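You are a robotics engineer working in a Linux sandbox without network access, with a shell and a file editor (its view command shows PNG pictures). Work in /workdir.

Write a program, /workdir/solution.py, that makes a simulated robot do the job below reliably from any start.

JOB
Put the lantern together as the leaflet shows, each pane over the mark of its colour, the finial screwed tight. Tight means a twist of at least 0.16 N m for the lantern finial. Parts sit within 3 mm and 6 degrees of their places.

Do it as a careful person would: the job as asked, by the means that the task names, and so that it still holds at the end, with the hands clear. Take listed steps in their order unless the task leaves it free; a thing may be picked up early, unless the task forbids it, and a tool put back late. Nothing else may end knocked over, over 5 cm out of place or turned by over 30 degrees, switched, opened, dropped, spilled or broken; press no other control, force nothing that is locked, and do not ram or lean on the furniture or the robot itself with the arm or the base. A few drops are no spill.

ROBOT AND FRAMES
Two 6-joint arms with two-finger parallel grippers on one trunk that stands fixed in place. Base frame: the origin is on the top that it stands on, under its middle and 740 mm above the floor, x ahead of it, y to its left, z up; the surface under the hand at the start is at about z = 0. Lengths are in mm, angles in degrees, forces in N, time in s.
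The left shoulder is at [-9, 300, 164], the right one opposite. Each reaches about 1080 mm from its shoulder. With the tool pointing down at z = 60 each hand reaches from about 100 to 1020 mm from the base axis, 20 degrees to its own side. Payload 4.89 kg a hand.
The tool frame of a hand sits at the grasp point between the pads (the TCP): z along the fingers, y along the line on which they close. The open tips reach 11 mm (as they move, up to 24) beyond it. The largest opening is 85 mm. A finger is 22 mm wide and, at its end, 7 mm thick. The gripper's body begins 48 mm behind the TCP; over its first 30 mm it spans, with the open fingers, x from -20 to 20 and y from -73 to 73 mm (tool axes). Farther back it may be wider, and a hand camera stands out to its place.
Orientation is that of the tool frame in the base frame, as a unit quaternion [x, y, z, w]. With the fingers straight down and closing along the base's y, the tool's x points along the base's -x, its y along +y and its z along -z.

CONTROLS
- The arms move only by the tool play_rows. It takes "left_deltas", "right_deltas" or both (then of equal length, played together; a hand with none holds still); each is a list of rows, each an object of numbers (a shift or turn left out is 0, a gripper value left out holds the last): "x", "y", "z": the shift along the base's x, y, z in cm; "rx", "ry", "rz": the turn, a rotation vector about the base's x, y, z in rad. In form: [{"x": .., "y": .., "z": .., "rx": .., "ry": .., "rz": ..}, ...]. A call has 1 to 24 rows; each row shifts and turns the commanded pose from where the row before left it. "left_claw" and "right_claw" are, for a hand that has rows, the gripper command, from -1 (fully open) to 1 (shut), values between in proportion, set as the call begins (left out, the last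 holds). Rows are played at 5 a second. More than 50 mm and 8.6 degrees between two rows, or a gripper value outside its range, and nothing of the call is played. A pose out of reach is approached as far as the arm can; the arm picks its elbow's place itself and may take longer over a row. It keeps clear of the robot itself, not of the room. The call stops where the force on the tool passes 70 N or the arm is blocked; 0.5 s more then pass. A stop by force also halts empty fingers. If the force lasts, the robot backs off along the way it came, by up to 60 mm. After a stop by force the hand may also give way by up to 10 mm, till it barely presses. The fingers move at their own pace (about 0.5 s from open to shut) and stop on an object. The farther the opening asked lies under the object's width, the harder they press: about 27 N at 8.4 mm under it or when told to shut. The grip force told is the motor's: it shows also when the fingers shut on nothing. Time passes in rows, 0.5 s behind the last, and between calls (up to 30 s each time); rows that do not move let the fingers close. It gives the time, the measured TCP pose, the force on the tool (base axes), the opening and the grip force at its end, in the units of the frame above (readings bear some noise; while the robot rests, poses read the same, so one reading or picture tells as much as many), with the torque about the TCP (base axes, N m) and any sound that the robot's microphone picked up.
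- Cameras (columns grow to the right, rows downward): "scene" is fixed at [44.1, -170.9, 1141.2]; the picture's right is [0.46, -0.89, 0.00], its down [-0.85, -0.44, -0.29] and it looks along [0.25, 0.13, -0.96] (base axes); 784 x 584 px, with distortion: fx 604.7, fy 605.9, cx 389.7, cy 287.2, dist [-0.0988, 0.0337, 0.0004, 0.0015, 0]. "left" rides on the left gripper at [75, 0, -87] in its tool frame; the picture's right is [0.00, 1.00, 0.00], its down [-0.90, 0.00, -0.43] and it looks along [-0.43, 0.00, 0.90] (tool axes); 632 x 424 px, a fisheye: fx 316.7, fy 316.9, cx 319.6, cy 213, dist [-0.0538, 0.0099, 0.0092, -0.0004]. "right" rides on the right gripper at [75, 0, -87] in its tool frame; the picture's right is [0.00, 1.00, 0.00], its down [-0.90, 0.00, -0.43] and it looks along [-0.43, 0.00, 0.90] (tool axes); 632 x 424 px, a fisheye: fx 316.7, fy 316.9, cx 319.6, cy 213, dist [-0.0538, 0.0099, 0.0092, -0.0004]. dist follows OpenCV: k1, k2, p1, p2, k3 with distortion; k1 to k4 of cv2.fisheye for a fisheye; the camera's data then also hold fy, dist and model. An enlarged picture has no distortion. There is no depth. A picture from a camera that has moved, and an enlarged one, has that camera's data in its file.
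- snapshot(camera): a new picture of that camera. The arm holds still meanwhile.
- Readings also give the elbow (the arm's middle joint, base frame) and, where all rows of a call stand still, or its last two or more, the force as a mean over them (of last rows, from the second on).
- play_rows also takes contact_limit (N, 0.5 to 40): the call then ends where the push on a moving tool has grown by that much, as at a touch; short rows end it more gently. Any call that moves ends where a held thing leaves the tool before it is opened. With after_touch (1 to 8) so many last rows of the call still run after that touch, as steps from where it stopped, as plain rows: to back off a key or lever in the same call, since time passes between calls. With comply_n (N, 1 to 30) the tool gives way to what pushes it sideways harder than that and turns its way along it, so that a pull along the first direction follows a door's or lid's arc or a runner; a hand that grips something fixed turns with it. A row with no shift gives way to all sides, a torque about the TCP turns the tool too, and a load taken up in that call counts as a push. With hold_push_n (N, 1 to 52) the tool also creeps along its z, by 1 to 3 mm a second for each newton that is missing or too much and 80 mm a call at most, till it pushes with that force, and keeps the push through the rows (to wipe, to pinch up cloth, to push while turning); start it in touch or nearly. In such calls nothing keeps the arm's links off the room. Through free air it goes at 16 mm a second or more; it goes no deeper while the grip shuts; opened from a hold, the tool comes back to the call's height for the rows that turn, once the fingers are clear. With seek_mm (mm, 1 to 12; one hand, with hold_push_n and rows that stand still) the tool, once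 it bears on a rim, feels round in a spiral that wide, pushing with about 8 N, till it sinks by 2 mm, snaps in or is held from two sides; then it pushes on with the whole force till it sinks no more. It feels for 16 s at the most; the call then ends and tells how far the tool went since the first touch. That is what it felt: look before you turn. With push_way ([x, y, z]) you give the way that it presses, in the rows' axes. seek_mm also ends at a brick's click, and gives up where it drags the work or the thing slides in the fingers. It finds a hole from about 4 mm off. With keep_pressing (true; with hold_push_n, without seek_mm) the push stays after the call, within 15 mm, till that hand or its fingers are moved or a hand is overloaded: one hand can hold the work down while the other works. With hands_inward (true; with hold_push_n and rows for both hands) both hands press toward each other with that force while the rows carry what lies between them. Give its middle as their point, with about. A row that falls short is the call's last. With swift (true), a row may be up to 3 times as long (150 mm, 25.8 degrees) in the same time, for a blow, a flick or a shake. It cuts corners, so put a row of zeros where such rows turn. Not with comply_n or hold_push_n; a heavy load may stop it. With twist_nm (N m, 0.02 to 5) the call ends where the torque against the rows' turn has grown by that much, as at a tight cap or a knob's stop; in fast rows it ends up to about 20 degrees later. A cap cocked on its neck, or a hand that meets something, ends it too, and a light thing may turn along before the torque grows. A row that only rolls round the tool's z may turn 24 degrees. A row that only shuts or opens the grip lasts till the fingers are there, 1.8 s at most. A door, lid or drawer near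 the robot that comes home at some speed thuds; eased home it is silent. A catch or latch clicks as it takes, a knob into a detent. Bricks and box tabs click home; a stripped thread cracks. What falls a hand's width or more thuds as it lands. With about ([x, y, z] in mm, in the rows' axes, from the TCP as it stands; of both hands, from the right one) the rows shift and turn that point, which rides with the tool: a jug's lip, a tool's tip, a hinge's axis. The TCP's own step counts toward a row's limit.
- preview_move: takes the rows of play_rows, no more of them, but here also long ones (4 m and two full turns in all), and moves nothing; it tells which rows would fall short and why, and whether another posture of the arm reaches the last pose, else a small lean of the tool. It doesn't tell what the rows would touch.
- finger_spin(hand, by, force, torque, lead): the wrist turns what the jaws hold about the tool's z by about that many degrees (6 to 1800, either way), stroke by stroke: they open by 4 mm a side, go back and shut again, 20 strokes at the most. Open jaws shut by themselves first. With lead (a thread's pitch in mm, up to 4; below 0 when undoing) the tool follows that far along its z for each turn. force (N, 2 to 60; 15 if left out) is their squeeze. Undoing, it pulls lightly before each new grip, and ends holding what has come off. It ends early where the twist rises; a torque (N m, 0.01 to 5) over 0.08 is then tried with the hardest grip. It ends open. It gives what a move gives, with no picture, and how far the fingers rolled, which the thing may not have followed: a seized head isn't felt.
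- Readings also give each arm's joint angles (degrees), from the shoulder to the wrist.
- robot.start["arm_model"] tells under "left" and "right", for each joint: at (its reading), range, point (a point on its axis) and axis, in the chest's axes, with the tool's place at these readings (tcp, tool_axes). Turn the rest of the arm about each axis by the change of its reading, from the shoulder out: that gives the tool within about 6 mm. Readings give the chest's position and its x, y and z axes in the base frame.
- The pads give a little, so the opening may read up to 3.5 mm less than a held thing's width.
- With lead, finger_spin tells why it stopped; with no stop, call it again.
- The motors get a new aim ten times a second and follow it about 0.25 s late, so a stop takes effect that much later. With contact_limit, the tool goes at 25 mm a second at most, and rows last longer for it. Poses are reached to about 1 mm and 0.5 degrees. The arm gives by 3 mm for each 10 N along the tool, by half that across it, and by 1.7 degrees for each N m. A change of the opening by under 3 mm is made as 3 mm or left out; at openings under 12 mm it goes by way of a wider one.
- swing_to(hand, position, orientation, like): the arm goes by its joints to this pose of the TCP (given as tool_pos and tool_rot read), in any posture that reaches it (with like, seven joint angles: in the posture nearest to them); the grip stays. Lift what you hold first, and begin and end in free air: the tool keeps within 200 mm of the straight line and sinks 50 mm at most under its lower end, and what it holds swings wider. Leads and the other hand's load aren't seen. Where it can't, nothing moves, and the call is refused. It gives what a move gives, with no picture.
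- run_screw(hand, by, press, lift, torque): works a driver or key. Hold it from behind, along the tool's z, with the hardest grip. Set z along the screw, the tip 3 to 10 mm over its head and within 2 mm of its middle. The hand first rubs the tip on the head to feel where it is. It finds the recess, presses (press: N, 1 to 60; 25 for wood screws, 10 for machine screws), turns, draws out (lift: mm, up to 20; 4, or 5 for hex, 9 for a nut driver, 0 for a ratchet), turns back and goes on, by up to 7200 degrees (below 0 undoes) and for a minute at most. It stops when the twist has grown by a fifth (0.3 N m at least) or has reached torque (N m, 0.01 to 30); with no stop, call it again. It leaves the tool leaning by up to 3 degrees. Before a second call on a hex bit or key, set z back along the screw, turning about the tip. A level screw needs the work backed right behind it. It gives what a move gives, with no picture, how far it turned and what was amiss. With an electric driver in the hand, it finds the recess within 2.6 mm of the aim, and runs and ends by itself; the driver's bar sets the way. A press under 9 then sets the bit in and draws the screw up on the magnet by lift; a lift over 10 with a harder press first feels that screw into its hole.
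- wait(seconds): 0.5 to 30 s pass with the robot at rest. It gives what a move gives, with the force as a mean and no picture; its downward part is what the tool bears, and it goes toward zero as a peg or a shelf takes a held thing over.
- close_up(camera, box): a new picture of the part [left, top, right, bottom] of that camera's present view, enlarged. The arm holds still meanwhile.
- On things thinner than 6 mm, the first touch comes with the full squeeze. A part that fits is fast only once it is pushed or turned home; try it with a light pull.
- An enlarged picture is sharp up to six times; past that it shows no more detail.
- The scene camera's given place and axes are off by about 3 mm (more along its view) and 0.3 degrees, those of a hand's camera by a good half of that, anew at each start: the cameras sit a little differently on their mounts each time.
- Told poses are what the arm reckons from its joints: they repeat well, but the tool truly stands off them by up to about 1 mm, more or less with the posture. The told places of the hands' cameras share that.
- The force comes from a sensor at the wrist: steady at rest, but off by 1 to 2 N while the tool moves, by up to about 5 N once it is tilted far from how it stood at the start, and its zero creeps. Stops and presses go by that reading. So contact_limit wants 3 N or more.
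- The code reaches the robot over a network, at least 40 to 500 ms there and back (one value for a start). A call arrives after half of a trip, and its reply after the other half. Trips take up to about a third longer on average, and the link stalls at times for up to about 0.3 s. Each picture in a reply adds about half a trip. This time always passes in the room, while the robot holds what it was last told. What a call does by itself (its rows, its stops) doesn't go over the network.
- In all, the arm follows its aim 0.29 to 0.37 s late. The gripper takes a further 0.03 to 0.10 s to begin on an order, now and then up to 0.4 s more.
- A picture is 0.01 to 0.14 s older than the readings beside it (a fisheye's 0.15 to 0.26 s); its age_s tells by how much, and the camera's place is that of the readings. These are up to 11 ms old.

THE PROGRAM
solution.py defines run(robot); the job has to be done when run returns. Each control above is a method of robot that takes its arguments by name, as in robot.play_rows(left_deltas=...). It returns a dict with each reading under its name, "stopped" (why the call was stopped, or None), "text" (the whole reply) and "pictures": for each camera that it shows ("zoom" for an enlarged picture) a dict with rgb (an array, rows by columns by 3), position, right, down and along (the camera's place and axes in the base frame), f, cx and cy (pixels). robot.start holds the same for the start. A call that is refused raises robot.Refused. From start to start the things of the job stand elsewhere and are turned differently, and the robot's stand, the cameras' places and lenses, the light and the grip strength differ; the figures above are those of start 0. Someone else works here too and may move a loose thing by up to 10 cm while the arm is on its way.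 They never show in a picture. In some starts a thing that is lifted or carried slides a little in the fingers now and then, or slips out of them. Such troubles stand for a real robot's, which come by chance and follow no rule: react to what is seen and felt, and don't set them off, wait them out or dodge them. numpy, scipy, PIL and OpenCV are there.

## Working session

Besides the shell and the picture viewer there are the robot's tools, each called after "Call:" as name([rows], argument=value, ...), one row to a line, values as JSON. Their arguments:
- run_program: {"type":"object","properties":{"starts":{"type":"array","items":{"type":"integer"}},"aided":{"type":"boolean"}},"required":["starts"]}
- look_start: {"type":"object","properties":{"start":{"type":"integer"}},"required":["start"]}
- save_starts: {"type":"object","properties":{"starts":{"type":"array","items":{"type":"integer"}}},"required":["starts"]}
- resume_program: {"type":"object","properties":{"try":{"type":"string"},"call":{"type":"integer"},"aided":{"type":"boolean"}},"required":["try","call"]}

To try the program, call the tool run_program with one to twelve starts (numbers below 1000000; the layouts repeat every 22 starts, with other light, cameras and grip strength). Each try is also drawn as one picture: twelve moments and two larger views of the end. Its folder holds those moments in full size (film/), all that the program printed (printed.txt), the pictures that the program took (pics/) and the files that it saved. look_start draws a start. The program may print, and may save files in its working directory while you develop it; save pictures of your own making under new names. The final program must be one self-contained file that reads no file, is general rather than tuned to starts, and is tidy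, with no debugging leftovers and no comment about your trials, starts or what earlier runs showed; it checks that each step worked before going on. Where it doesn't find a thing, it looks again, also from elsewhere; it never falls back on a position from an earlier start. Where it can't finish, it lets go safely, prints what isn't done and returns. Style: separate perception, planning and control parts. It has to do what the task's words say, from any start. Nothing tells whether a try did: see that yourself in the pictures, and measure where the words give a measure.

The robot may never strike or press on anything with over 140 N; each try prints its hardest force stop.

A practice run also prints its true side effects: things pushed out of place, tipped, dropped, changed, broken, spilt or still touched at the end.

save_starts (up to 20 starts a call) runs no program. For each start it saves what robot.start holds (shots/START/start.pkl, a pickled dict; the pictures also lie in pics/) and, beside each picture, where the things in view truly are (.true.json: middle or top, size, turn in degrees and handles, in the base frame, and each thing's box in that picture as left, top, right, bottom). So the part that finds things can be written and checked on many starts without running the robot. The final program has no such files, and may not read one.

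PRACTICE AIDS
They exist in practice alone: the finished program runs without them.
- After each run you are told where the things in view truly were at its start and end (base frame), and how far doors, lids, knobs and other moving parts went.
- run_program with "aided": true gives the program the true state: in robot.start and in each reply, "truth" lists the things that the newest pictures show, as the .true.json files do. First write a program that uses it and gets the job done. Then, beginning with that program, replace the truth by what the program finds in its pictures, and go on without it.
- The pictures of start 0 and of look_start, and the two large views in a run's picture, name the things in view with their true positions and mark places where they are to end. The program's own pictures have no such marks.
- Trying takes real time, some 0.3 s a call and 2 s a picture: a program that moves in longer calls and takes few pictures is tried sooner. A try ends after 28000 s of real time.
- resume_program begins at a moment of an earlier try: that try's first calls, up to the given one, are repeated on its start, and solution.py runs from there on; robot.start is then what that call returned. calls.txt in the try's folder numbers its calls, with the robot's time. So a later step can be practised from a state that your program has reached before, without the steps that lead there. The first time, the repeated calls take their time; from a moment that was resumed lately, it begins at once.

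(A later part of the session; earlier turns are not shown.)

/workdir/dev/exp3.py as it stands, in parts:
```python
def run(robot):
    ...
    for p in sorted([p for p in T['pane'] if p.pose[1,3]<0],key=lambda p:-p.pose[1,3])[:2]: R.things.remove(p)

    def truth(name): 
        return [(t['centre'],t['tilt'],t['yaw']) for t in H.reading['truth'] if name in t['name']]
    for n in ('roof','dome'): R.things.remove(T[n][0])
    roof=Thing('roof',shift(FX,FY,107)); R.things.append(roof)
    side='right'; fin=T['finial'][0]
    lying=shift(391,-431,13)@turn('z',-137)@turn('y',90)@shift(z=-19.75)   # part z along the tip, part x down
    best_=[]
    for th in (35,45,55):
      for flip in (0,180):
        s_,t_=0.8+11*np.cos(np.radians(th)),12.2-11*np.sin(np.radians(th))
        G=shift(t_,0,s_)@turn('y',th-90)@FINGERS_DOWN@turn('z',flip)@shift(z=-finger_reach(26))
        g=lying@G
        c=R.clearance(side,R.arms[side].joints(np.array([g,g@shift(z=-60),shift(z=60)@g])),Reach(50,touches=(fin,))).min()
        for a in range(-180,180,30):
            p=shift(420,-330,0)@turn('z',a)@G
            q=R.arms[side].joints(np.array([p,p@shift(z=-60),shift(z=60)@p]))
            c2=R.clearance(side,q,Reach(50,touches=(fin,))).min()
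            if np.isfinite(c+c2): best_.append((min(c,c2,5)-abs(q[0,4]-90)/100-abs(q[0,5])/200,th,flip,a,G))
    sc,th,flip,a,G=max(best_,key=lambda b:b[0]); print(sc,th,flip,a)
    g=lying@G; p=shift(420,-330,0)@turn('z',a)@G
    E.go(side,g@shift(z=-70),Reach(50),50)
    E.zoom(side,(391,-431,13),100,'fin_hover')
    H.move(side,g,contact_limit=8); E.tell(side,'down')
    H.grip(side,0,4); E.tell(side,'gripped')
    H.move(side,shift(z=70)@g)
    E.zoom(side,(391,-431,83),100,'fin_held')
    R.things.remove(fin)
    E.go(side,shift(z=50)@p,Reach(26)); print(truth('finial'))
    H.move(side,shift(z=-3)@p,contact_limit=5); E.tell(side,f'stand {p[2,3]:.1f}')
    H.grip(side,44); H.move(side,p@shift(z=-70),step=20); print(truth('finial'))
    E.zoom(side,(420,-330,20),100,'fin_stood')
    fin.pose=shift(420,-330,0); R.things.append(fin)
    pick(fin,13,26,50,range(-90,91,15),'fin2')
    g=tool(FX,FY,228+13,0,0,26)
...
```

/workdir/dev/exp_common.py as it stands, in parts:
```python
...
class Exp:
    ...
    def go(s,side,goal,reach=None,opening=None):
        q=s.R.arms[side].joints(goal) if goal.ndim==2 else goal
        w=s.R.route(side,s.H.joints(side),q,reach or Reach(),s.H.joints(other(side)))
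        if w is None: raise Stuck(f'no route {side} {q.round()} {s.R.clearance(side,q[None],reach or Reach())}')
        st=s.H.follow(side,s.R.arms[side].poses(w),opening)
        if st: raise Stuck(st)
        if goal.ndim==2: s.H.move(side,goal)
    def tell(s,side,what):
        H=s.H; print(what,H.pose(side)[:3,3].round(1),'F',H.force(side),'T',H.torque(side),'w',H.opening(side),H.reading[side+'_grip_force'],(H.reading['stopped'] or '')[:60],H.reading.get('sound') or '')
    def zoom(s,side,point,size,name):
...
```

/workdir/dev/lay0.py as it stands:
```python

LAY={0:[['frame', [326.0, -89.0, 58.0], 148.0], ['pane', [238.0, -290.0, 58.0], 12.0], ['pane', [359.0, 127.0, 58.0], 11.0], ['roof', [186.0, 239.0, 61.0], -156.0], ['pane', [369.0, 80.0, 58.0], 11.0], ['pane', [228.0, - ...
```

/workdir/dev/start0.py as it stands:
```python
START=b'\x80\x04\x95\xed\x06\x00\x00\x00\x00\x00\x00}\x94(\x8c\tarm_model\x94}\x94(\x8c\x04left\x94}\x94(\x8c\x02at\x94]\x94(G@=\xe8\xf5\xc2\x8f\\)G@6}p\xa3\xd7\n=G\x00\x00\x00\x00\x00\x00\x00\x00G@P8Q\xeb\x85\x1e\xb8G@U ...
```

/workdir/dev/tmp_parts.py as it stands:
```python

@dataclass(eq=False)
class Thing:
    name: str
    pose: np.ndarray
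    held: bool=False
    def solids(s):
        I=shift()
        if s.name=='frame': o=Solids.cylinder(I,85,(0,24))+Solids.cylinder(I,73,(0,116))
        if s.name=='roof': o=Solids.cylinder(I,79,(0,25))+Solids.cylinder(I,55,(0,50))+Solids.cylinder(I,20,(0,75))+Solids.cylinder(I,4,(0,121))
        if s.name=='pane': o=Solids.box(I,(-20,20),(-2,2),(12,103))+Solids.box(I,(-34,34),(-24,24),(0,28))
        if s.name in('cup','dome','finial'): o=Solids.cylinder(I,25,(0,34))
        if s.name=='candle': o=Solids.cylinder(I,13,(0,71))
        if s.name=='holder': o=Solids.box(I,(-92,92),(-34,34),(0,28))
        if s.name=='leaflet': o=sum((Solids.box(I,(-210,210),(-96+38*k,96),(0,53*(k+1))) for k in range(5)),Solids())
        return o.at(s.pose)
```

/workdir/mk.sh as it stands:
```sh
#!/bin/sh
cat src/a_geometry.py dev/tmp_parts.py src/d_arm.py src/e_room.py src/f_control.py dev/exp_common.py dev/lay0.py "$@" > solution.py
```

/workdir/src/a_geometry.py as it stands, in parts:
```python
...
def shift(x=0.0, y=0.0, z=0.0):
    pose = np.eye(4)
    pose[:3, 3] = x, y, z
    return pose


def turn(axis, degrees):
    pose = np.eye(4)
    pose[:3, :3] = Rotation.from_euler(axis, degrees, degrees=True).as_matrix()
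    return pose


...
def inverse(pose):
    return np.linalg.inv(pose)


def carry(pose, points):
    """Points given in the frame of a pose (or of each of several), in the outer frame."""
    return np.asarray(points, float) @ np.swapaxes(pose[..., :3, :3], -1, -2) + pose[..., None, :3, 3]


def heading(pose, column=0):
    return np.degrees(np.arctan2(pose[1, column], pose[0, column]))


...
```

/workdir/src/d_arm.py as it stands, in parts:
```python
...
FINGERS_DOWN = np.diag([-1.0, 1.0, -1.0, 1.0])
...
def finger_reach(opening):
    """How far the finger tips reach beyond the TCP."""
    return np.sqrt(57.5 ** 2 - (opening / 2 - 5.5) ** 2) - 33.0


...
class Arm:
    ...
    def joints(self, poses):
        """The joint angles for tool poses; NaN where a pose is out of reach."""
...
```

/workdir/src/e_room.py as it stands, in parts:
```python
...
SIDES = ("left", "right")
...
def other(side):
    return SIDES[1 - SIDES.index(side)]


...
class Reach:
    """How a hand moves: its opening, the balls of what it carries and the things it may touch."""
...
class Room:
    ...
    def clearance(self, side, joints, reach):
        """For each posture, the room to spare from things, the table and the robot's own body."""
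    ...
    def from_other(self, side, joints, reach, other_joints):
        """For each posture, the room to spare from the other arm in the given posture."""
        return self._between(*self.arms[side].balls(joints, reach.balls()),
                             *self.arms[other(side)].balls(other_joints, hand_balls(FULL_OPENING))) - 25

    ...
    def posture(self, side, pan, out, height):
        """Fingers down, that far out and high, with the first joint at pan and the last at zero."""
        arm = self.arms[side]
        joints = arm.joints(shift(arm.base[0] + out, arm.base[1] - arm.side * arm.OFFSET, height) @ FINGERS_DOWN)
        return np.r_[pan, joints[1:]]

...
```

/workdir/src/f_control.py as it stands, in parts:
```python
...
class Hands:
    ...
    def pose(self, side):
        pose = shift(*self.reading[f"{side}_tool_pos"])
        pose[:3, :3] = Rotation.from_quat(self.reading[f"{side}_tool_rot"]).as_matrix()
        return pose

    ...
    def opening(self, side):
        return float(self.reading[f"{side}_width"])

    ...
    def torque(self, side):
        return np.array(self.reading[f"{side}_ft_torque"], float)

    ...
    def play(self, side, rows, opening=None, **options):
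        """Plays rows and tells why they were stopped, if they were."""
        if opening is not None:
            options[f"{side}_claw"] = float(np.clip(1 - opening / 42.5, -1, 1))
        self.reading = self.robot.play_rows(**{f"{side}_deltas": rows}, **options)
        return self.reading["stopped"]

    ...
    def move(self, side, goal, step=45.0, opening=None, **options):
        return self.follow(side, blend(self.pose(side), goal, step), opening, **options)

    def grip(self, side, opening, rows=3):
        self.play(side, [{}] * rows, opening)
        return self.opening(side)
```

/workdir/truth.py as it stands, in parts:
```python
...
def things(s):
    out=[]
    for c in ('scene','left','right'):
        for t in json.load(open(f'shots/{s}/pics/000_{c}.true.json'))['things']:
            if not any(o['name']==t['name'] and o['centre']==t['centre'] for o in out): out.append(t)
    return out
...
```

Call:
resume_program(try="014_start0", call=109, aided=true)

```text
start 0: the program crashed; ended at 196 s after 1 calls; force stops 0; side effects: none; picture: runs/015_start0/film.png
truly, at the start (base frame, mm): lantern frame middle [326.0, -89.0, 58.0], turned 148.0 degrees; lantern pane middle [238.0, -290.0, 58.0], turned 12.0 degrees; lantern pane middle [359.0, 127.0, 58.0], turned 11.0 degrees; lantern roof middle [186.0, 239.0, 61.0], turned -156.0 degrees; lantern pane middle [369.0, 80.0, 58.0], turned 11.0 degrees; lantern pane middle [228.0, -243.0, 58.0], turned 12.0 degrees; lantern candle middle [245.0, -566.0, 36.0], turned 7.0 degrees; lantern pane middle [350.0, 174.0, 58.0], turned 11.0 degrees; lantern pane middle [248.0, -337.0, 58.0], turned 12.0 degrees; lantern pane middle [341.0, 221.0, 58.0], turned 11.0 degrees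; candle cup middle [373.0, -283.0, 15.0], turned -28.0 degrees; lantern dome middle [472.0, -248.0, 17.0], turned -145.0 degrees; lantern pane middle [258.0, -384.0, 58.0], turned 12.0 degrees; lantern finial middle [391.0, -431.0, 13.0], turned -137.0 degrees; leaflet middle [626.0, -106.0, 133.0], turned -89.0 degrees; pane holder middle [243.0, -313.0, 14.0], turned -78.0 degrees
truly, at the end (base frame, mm): lantern frame middle [326.0, -89.0, 58.0], turned 148.0 degrees; lantern pane middle [379.0, -122.0, 70.0], turned -122.0 degrees; lantern pane middle [359.0, 127.0, 58.0], turned 11.0 degrees; lantern roof middle [326.0, -89.0, 168.0], turned 148.0 degrees; lantern pane middle [369.0, 80.0, 58.0], turned 11.0 degrees; lantern pane middle [340.0, -150.0, 70.0], turned 13.0 degrees; lantern candle middle [326.0, -89.0, 65.0], turned -9.0 degrees; lantern pane middle [350.0, 174.0, 58.0], turned 11.0 degrees; lantern pane middle [248.0, -337.0, 58.0], turned 12.0 degrees; lantern pane middle [341.0, 221.0, 58.0], turned 11.0 degrees; candle cup middle [326.0, -89.0, 39.0], turned -15.0 degrees; lantern dome middle [326.0, -89.0, 199.0], turned -114.0 degrees; lantern pane middle [258.0, -384.0, 58.0], turned 12.0 degrees; lantern finial middle [391.0, -431.0, 13.0], turned -137.0 degrees; leaflet middle [626.0, -106.0, 133.0], turned -89.0 degrees; pane holder middle [243.0, -313.0, 14.0], turned -78.0 degrees
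Traceback (most recent call last):
  File "solution.py", line 543, in run
    sc,th,flip,a,G=max(best_,key=lambda b:b[0]); print(sc,th,flip,a)
                   ~~~^^^^^^^^^^^^^^^^^^^^^^^^^
ValueError: max() iterable argument is empty
```

```bash
cd /workdir; python3 - <<'E'
s=open('dev/exp3.py').read()
s=s.replace("    best_=[]\n","""    G0=shift(9,0,9)@turn('y',-90)@FINGERS_DOWN@turn('z',180)@shift(z=-finger_reach(26))
    g=lying@G0
    E.go(side,shift(z=70)@g,Reach(50),50); H.move(side,g,contact_limit=8); H.grip(side,0,4); E.tell(side,'gripped'); H.move(side,shift(z=70)@g)
    R.things.remove(fin)
    lying=shift(440,-380,13)@turn('z',-70)@turn('y',90)@shift(z=-19.75); g=lying@G0
    E.go(side,shift(z=70)@g,Reach(26)); H.move(side,shift(z=-3)@g,contact_limit=5); E.tell(side,'laid'); H.grip(side,44); H.move(side,shift(z=70)@g)
    tr=E.zoom(side,(440,-380,13),100,'fin_laid'); tr=[t for t in tr if 'finial' in t['name']][0]; print(tr)
    lying=shift(*tr['centre'])@turn('z',tr['yaw'])@turn('y',90)@shift(z=-19.75)
    fin.pose=shift(440,-380,0); R.things.append(fin)
    best_=[]
""").replace("(391,-431,13),100,'fin_hover'","(440,-380,13),100,'fin_hover'").replace("(391,-431,83)","(440,-380,83)")
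open('dev/exp3.py','w').write(s)
E
./mk.sh dev/start0.py dev/exp3.py; python3 -c "import solution"
```

```text
(no output)
```

Call:
resume_program(try="014_start0", call=109, aided=true)

```text
start 0: the program ran to its end; ended at 269 s after 38 calls; force stops 0; side effects: ln finial is still touched; picture: runs/016_start0/film.png
truly, at the start (base frame, mm): lantern frame middle [326.0, -89.0, 58.0], turned 148.0 degrees; lantern pane middle [238.0, -290.0, 58.0], turned 12.0 degrees; lantern pane middle [359.0, 127.0, 58.0], turned 11.0 degrees; lantern roof middle [186.0, 239.0, 61.0], turned -156.0 degrees; lantern pane middle [369.0, 80.0, 58.0], turned 11.0 degrees; lantern pane middle [228.0, -243.0, 58.0], turned 12.0 degrees; lantern candle middle [245.0, -566.0, 36.0], turned 7.0 degrees; lantern pane middle [350.0, 174.0, 58.0], turned 11.0 degrees; lantern pane middle [248.0, -337.0, 58.0], turned 12.0 degrees; lantern pane middle [341.0, 221.0, 58.0], turned 11.0 degrees; candle cup middle [373.0, -283.0, 15.0], turned -28.0 degrees; lantern dome middle [472.0, -248.0, 17.0], turned -145.0 degrees; lantern pane middle [258.0, -384.0, 58.0], turned 12.0 degrees; lantern finial middle [391.0, -431.0, 13.0], turned -137.0 degrees; leaflet middle [626.0, -106.0, 133.0], turned -89.0 degrees; pane holder middle [243.0, -313.0, 14.0], turned -78.0 degrees
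truly, at the end (base frame, mm): lantern frame middle [326.0, -89.0, 58.0], turned 148.0 degrees; lantern pane middle [359.0, 127.0, 58.0], turned 11.0 degrees; lantern roof middle [326.0, -89.0, 168.0], turned 148.0 degrees; lantern pane middle [369.0, 80.0, 58.0], turned 11.0 degrees; lantern pane middle [350.0, 174.0, 58.0], turned 11.0 degrees; lantern pane middle [248.0, -337.0, 58.0], turned 12.0 degrees; lantern pane middle [341.0, 221.0, 58.0], turned 11.0 degrees; lantern dome middle [326.0, -89.0, 199.0], turned -114.0 degrees; lantern pane middle [258.0, -384.0, 58.0], turned 12.0 degrees; lantern finial middle [330.0, -90.0, 240.0], turned -84.0 degrees; leaflet middle [626.0, -106.0, 133.0], turned -89.0 degrees; pane holder middle [243.0, -313.0, 14.0], turned -78.0 degrees; pane holder middle [355.0, 150.0, 14.0], turned -79.0 degrees
gripped [ 398.8 -422.8   28.4] F [0.5 0.1 0.3] T [-0.02  0.03  0.02] w 26.0 26.9  
laid [ 435.9 -370.2   28. ] F [0.  0.3 1.3] T [-0.05  0.    0.  ] w 26.0 26.5 stopped in row 2 (right hand): the force on the tool changed 
{'name': 'lantern finial', 'centre': [443.0, -379.0, 13.0], 'size': [26.0, 26.0, 39.0], 'yaw': 20.0, 'tilt': 90, 'foot_top_z': [-3.0, 29.0]}
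-13.536725554896591 35 0 120
down [ 446.5 -377.3   26.5] F [-1.   0.8 -1. ] T [-0.11  0.01  0.09] w 49.5 0.0  
gripped [ 446.5 -377.2   26.6] F [-1.7  0.8 -0.8] T [-0.1 -0.1  0.1] w 38.8 26.4  
[([420.0, -329.0, 69.0], 90, -60.0)]
stand 23.6 [ 426.8 -342.2   22.6] F [-0.6  2.2 15.3] T [-1.76 -0.89  0.21] w 38.8 26.9 stopped in row 2 (right hand): the force on the tool changed 
[([425.0, -327.0, 10.0], 116, -55.0)]
best (np.float64(2.9288642843876818), 0, 0)
down [ 419.5 -330.1   26.5] F [ 0.1  0.1 -0.1] T [-0.01  0.02  0.01] w 50.0 0.0  
gripped [ 419.6 -330.1   26.6] F [-0.2  0.5  0.1] T [-0.05 -0.01  0.  ] w 29.2 26.7  
lifted [ 420.2 -329.8  197.5] F [ 0.7  0.4 -1.1] T [-0.05  0.09 -0.03] w 29.2 26.5  
on stud 255.0 [326.6 -89.4 254. ] F [ 0.5  0.1 -0.6] T [-0.02  0.07  0.01] w 25.2 27.0 stopped in row 1 (right hand): the force on the tool changed 
[([330.0, -90.0, 240.0], 110, -84.0)]
```

```bash
cd /workdir; sed -i "s/turn('z',tr\['yaw'\])/turn('z',-70)/" dev/exp3.py; ./mk.sh dev/start0.py dev/exp3.py
```

```text
(no output)
```

Call:
resume_program(try="014_start0", call=109, aided=true)

```text
start 0: the program ran to its end; ended at 266 s after 38 calls; force stops 0; side effects: ln finial is still touched; picture: runs/017_start0/film.png
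truly, at the start (base frame, mm): lantern frame middle [326.0, -89.0, 58.0], turned 148.0 degrees; lantern pane middle [238.0, -290.0, 58.0], turned 12.0 degrees; lantern pane middle [359.0, 127.0, 58.0], turned 11.0 degrees; lantern roof middle [186.0, 239.0, 61.0], turned -156.0 degrees; lantern pane middle [369.0, 80.0, 58.0], turned 11.0 degrees; lantern pane middle [228.0, -243.0, 58.0], turned 12.0 degrees; lantern candle middle [245.0, -566.0, 36.0], turned 7.0 degrees; lantern pane middle [350.0, 174.0, 58.0], turned 11.0 degrees; lantern pane middle [248.0, -337.0, 58.0], turned 12.0 degrees; lantern pane middle [341.0, 221.0, 58.0], turned 11.0 degrees; candle cup middle [373.0, -283.0, 15.0], turned -28.0 degrees; lantern dome middle [472.0, -248.0, 17.0], turned -145.0 degrees; lantern pane middle [258.0, -384.0, 58.0], turned 12.0 degrees; lantern finial middle [391.0, -431.0, 13.0], turned -137.0 degrees; leaflet middle [626.0, -106.0, 133.0], turned -89.0 degrees; pane holder middle [243.0, -313.0, 14.0], turned -78.0 degrees
truly, at the end (base frame, mm): lantern frame middle [326.0, -89.0, 58.0], turned 148.0 degrees; lantern pane middle [359.0, 127.0, 58.0], turned 11.0 degrees; lantern roof middle [325.0, -89.0, 168.0], turned 148.0 degrees; lantern pane middle [369.0, 80.0, 58.0], turned 11.0 degrees; lantern pane middle [350.0, 174.0, 58.0], turned 11.0 degrees; lantern pane middle [248.0, -337.0, 58.0], turned 12.0 degrees; lantern pane middle [341.0, 221.0, 58.0], turned 11.0 degrees; lantern dome middle [325.0, -89.0, 199.0], turned -114.0 degrees; lantern pane middle [258.0, -384.0, 58.0], turned 12.0 degrees; lantern finial middle [325.0, -89.0, 243.0], turned -47.0 degrees; pane holder middle [243.0, -313.0, 14.0], turned -78.0 degrees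; leaflet middle [626.0, -106.0, 133.0], turned -89.0 degrees; pane holder middle [355.0, 150.0, 14.0], turned -79.0 degrees
gripped [ 398.1 -423.4   28. ] F [0.4 0.  0.2] T [-0.01  0.03  0.01] w 25.5 26.9  
laid [ 436.1 -369.6   27.7] F [0.1 0.1 1.2] T [-0.03  0.03  0.01] w 25.5 26.8 stopped in row 2 (right hand): the force on the tool changed 
{'name': 'lantern finial', 'centre': [443.0, -378.0, 13.0], 'size': [26.0, 26.0, 39.0], 'yaw': 20.0, 'tilt': 90, 'foot_top_z': [-3.0, 29.0]}
4.842488094756928 45 180 150
down [ 444.8 -383.2   25.9] F [ 1.1 -0.3  0.7] T [-0.01  0.06  0.11] w 49.5 0.0  
gripped [ 444.9 -383.7   26. ] F [ 1.3 -0.3  1.9] T [-0.01  0.03  0.12] w 25.2 26.5  
[([419.0, -329.0, 70.0], 0, -46.0)]
stand 25.6 [ 431.  -335.9   25.4] F [-0.6  0.   0.9] T [ 0.12 -0.07 -0.05] w 25.2 26.5 stopped in row 2 (right hand): the force on the tool changed 
[([419.0, -329.0, 20.0], 0, -46.0)]
best (np.float64(2.9288642843876818), 0, 0)
down [ 420.2 -330.1   26.2] F [ 0.6  0.4 -0.1] T [-0.07  0.09  0.01] w 50.0 0.0  
gripped [ 420.2 -330.1   26.4] F [ 0.5 -0.2 -0.1] T [0.01 0.07 0.01] w 26.0 26.7  
lifted [ 420.1 -330.5  197.6] F [ 0.1  0.3 -0.9] T [-0.03  0.02 -0.02] w 26.0 26.7  
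on stud 255.0 [326.2 -89.  249. ] F [ 0.9  0.1 -0.9] T [0.   0.04 0.01] w 26.0 27.3 stopped in row 1 (right hand): the force on the tool changed 
[([326.0, -89.0, 243.0], 0, -47.0)]
```

```bash
cd /workdir; tail -1 runs/017_start0/calls.txt; cat > dev/exp4.py <<'E'

def run(robot):
    st=pickle.loads(START); E=Exp(robot,st); H=E.H; H.reading=robot.wait(seconds=0.5); side='right'
    def truth(): 
        return [(t['name'][8:],t['centre'],t['tilt'],t['yaw']) for t in H.reading['truth'] if any(n in t['name'] for n in ('finial','frame','dome','roof'))]
    for k in range(4):
        H.reading=o=robot.finger_spin(hand=side,by=900,force=15,torque=0.24,lead=1.25)
        if k==0: print([x for x in o if not x.startswith(('left','right','chest'))])
        print('|'.join(l for l in o['text'].split('\n') if not l.startswith(('left','right_','chest','truth')))[:600]); E.tell(side,'spin'); print(truth())
        if 'torque' in (o['stopped'] or '') or 'twist' in (o['stopped'] or ''): break
    E.zoom(side,(326,-89,225),100,'fin_done')
E
./mk.sh dev/start0.py dev/exp4.py
```

```text
147 265.9 s close_up
```

Call:
resume_program(try="017_start0", call=147, aided=true)

```text
start 0: the program ran to its end; ended at 428 s after 5 calls; force stops 0; side effects: none; picture: runs/018_start0/film.png
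truly, at the start (base frame, mm): lantern frame middle [326.0, -89.0, 58.0], turned 148.0 degrees; lantern pane middle [238.0, -290.0, 58.0], turned 12.0 degrees; lantern pane middle [359.0, 127.0, 58.0], turned 11.0 degrees; lantern roof middle [186.0, 239.0, 61.0], turned -156.0 degrees; lantern pane middle [369.0, 80.0, 58.0], turned 11.0 degrees; lantern pane middle [228.0, -243.0, 58.0], turned 12.0 degrees; lantern candle middle [245.0, -566.0, 36.0], turned 7.0 degrees; lantern pane middle [350.0, 174.0, 58.0], turned 11.0 degrees; lantern pane middle [248.0, -337.0, 58.0], turned 12.0 degrees; lantern pane middle [341.0, 221.0, 58.0], turned 11.0 degrees; candle cup middle [373.0, -283.0, 15.0], turned -28.0 degrees; lantern dome middle [472.0, -248.0, 17.0], turned -145.0 degrees; lantern pane middle [258.0, -384.0, 58.0], turned 12.0 degrees; lantern finial middle [391.0, -431.0, 13.0], turned -137.0 degrees; leaflet middle [626.0, -106.0, 133.0], turned -89.0 degrees; pane holder middle [243.0, -313.0, 14.0], turned -78.0 degrees
truly, at the end (base frame, mm): lantern frame middle [326.0, -89.0, 58.0], turned 148.0 degrees; lantern pane middle [359.0, 127.0, 58.0], turned 11.0 degrees; lantern roof middle [326.0, -89.0, 168.0], turned 148.0 degrees; lantern pane middle [369.0, 80.0, 58.0], turned 11.0 degrees; lantern pane middle [350.0, 174.0, 58.0], turned 11.0 degrees; lantern pane middle [248.0, -337.0, 58.0], turned 12.0 degrees; lantern pane middle [341.0, 221.0, 58.0], turned 11.0 degrees; lantern dome middle [326.0, -89.0, 199.0], turned -115.0 degrees; lantern pane middle [258.0, -384.0, 58.0], turned 12.0 degrees; lantern finial middle [326.0, -89.0, 235.0], turned -60.0 degrees; pane holder middle [243.0, -313.0, 14.0], turned -78.0 degrees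; pane holder middle [355.0, 150.0, 14.0], turned -79.0 degrees; leaflet middle [626.0, -106.0, 133.0], turned -89.0 degrees
['stopped', 'text', 't', 'fingers rolled', 'strokes', 'truth', 'pictures']
t: 328.7|fingers rolled: 900.0|strokes: 7
spin [325.6 -89.3 246.3] F [ 1.1  0.3 -0.6] T [-0.04  0.16  0.  ] w 38.8 0.0  
[('frame', [326.0, -89.0, 58.0], 0, 148.0), ('roof', [326.0, -89.0, 168.0], 0, 146.0), ('dome', [326.0, -89.0, 199.0], 0, -116.0), ('finial', [326.0, -89.0, 240.0], 0, 133.0)]
t: 390.6|fingers rolled: 900.0|strokes: 7
spin [325.5 -89.8 243.1] F [ 0.8 -0.1 -0.1] T [0.02 0.1  0.01] w 38.8 0.0  
[('frame', [326.0, -89.0, 58.0], 0, 148.0), ('roof', [326.0, -90.0, 168.0], 0, 147.0), ('dome', [326.0, -90.0, 199.0], 0, -116.0), ('finial', [326.0, -90.0, 237.0], 0, -47.0)]
t: 427.8|fingers rolled: 385.0|strokes: 5|stopped: the twist at the wrist rose to the torque asked for
spin [325.4 -89.5 241.7] F [0.6 0.1 0.1] T [-0.01  0.1  -0.02] w 38.8 0.0 the twist at the wrist rose to the torque asked for 
[('frame', [326.0, -89.0, 58.0], 0, 148.0), ('roof', [326.0, -89.0, 168.0], 0, 148.0), ('dome', [326.0, -89.0, 199.0], 0, -115.0), ('finial', [326.0, -89.0, 235.0], 0, -60.0)]
```

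```bash
cd /workdir; cat > dev/exp4.py <<'E'

def run(robot):
    st=pickle.loads(START); E=Exp(robot,st); H=E.H; H.reading=robot.wait(seconds=0.5); side='right'
    def truth(): 
        return [t['yaw'] for t in H.reading['truth'] if any(n in t['name'] for n in ('finial','frame','dome','roof'))]
    H.grip(side,0,5); print(H.torque(side),H.reading['right_grip_force'])
    for k,a in enumerate([3]*3+[4]*14+[-4]*8):
        H.play(side,[{'rz':-np.radians(a)},{},{},{}]); print(round(heading(H.pose(side)),1),H.torque(side)[2],truth(),[l for l in H.reading['text'].split('\n') if 'sound' in l or 'heard' in l],end=' | ')
E
./mk.sh dev/start0.py dev/exp4.py
```

```text
(no output)
```

Call:
resume_program(try="018_start0", call=152, aided=true)

```text
start 0: the program ran to its end; ended at 474 s after 27 calls; force stops 0; side effects: ln finial is still touched; picture: runs/019_start0/film.png
truly, at the start (base frame, mm): lantern frame middle [326.0, -89.0, 58.0], turned 148.0 degrees; lantern pane middle [238.0, -290.0, 58.0], turned 12.0 degrees; lantern pane middle [359.0, 127.0, 58.0], turned 11.0 degrees; lantern roof middle [186.0, 239.0, 61.0], turned -156.0 degrees; lantern pane middle [369.0, 80.0, 58.0], turned 11.0 degrees; lantern pane middle [228.0, -243.0, 58.0], turned 12.0 degrees; lantern candle middle [245.0, -566.0, 36.0], turned 7.0 degrees; lantern pane middle [350.0, 174.0, 58.0], turned 11.0 degrees; lantern pane middle [248.0, -337.0, 58.0], turned 12.0 degrees; lantern pane middle [341.0, 221.0, 58.0], turned 11.0 degrees; candle cup middle [373.0, -283.0, 15.0], turned -28.0 degrees; lantern dome middle [472.0, -248.0, 17.0], turned -145.0 degrees; lantern pane middle [258.0, -384.0, 58.0], turned 12.0 degrees; lantern finial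 middle [391.0, -431.0, 13.0], turned -137.0 degrees; leaflet middle [626.0, -106.0, 133.0], turned -89.0 degrees; pane holder middle [243.0, -313.0, 14.0], turned -78.0 degrees
truly, at the end (base frame, mm): lantern frame middle [326.0, -90.0, 58.0], turned 148.0 degrees; lantern pane middle [359.0, 127.0, 58.0], turned 11.0 degrees; lantern roof middle [326.0, -90.0, 168.0], turned 149.0 degrees; lantern pane middle [369.0, 80.0, 58.0], turned 11.0 degrees; lantern pane middle [350.0, 174.0, 58.0], turned 11.0 degrees; lantern pane middle [248.0, -337.0, 58.0], turned 12.0 degrees; lantern pane middle [341.0, 221.0, 58.0], turned 11.0 degrees; lantern dome middle [326.0, -90.0, 199.0], turned -113.0 degrees; lantern pane middle [258.0, -384.0, 58.0], turned 12.0 degrees; lantern finial middle [326.0, -90.0, 236.0], turned -60.0 degrees; pane holder middle [243.0, -313.0, 14.0], turned -78.0 degrees; pane holder middle [355.0, 150.0, 14.0], turned -79.0 degrees; leaflet middle [626.0, -106.0, 133.0], turned -89.0 degrees
[-0.04  0.08  0.01] 26.5
-177.4 0.25 [148.0, 146.0, -117.0, -62.0] [] | 179.9 0.26 [148.0, 146.0, -117.0, -63.0] [] | 176.6 0.22 [148.0, 146.0, -117.0, -63.0] [] | 173.0 0.22 [148.0, 146.0, -117.0, -63.0] [] | 168.6 0.22 [148.0, 146.0, -117.0, -63.0] [] | 164.6 0.17 [148.0, 146.0, -117.0, -63.0] [] | 160.7 0.16 [148.0, 146.0, -117.0, -63.0] [] | 156.8 0.16 [148.0, 146.0, -117.0, -63.0] [] | 152.8 0.09 [148.0, 146.0, -117.0, -63.0] [] | 148.5 0.07 [148.0, 146.0, -117.0, -63.0] [] | 144.5 0.09 [148.0, 146.0, -117.0, -63.0] [] | 140.5 0.07 [148.0, 146.0, -117.0, -63.0] [] | 136.9 0.22 [148.0, 146.0, -117.0, -64.0] [] | 132.8 0.32 [148.0, 146.0, -117.0, -64.0] [] | 129.1 0.33 [148.0, 146.0, -117.0, -64.0] [] | 124.8 0.24 [148.0, 146.0, -117.0, -64.0] []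 | 120.8 0.21 [148.0, 146.0, -117.0, -65.0] [] | 124.2 -0.09 [148.0, 148.0, -115.0, -63.0] [] | 128.0 -0.05 [148.0, 148.0, -115.0, -62.0] [] | 132.2 -0.08 [148.0, 148.0, -115.0, -62.0] [] | 136.2 -0.1 [148.0, 149.0, -114.0, -62.0] [] | 140.0 -0.17 [148.0, 149.0, -114.0, -61.0] [] | 143.7 -0.26 [148.0, 149.0, -114.0, -60.0] [] | 147.8 -0.25 [148.0, 149.0, -114.0, -60.0] [] | 151.8 -0.22 [148.0, 149.0, -113.0, -60.0] [] |
```

```bash
cd /workdir
cat > dev/exp5.py <<'E'

def run(robot):
    E=Exp(robot); H,R=E.H,E.R
    for side in SIDES:
        q=R.posture(side,H.joints(side)[0],400,450); q[3]-=25; q[5]=q[0]; E.go(side,q)
    tr=[]
    for s in SIDES:
        for t in robot.snapshot(camera=s)['truth']:
            if not any(o['centre']==t['centre'] for o in tr): tr.append(t)
    for t in tr:
        n=t['name'].split()[-1]
        if n in ('frame','roof','pane','cup','dome','finial','candle','holder','leaflet'): R.things.append(Thing(n,shift(*t['centre'][:2],0)@turn('z',t['yaw'])))
    def tool(x,y,z,a,width): return shift(x,y,z)@turn('z',a)@FINGERS_DOWN@shift(z=-finger_reach(width))
    opts=[]
    for t in R.things:
        if t.name not in('pane','cup','dome','candle'): continue
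        z,w,o={'pane':(83,4,22),'cup':(14,36,60),'dome':(4,48,72),'candle':(44,26,50)}[t.name]
        for side in SIDES:
            for a in (heading(t.pose),heading(t.pose)+180):
                g=tool(*t.pose[:2,3],z,a,w); q=R.arms[side].joints(np.array([g,shift(z=70)@g,shift(z=140)@g,shift(60,0,140)@g]))
                c=min(R.clearance(side,q,Reach(o,touches=[x for x in R.things if x.name==t.name or x.name=='holder'])).min(),R.from_other(side,q,Reach(o),H.joints(other(side))).min())
                if c>2 and np.ptp(q[:,5])<60: opts.append((abs(q[0,5]),t,side,g,w,o))
    opts.sort(key=lambda o:o[0]); log=[]
    chosen=[o for o in opts if o[1].name=='pane'][:1]+[o for o in opts if o[1].name!='pane'][:1]
    for _,t,side,g,w,o in chosen:
        home=H.joints(side)
        try: E.go(side,shift(z=140)@g,Reach(o),o)
        except Stuck: continue
        E.zoom(side,t.pose[:3,3]+[0,0,40],200,'z')
        def state():
            P=H.pose(side)
            c=min([x for x in H.reading['truth'] if t.name in x['name'] and 'holder' not in x['name']],key=lambda x:np.linalg.norm(np.array(x['centre'])-P[:3,3]))
            return np.r_[carry(inverse(P),[c['centre']])[0],c['tilt']]
        ok=True
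        for k in range(7):
            H.move(side,g,contact_limit=None) if False else H.move(side,g)
            H.grip(side,0,3); ref=state()
            for j,d in enumerate(((0,0,140),(60,0,140),(0,0,140),(0,0,30))):
                H.move(side,shift(*d)@g); now=state()
                if abs(now-ref).max()>1.8 or H.reading['stopped']:
                    log.append(f"{t.name}#{k}.{j} d={(now-ref).round(1)} w={H.opening(side)} {(H.reading['stopped'] or '')[:110]} {H.reading.get('sound','')}"); ref=now; ok=False
                    E.zoom(side,H.pose(side)[:3,3]-[0,0,40],200,f'slip{len(log)}')
                    if H.opening(side)<2 or H.reading['stopped']: break
            if not ok: break
            H.move(side,shift(z=-2)@g,contact_limit=5); H.grip(side,o,2)
        if not ok: break
        H.move(side,shift(z=140)@g); E.go(side,home,Reach(o))
    print([c[1].name for c in chosen],'\n'.join(log))
E
./mk.sh dev/exp5.py; python3 -c "import solution"
```

```text
(no output)
```

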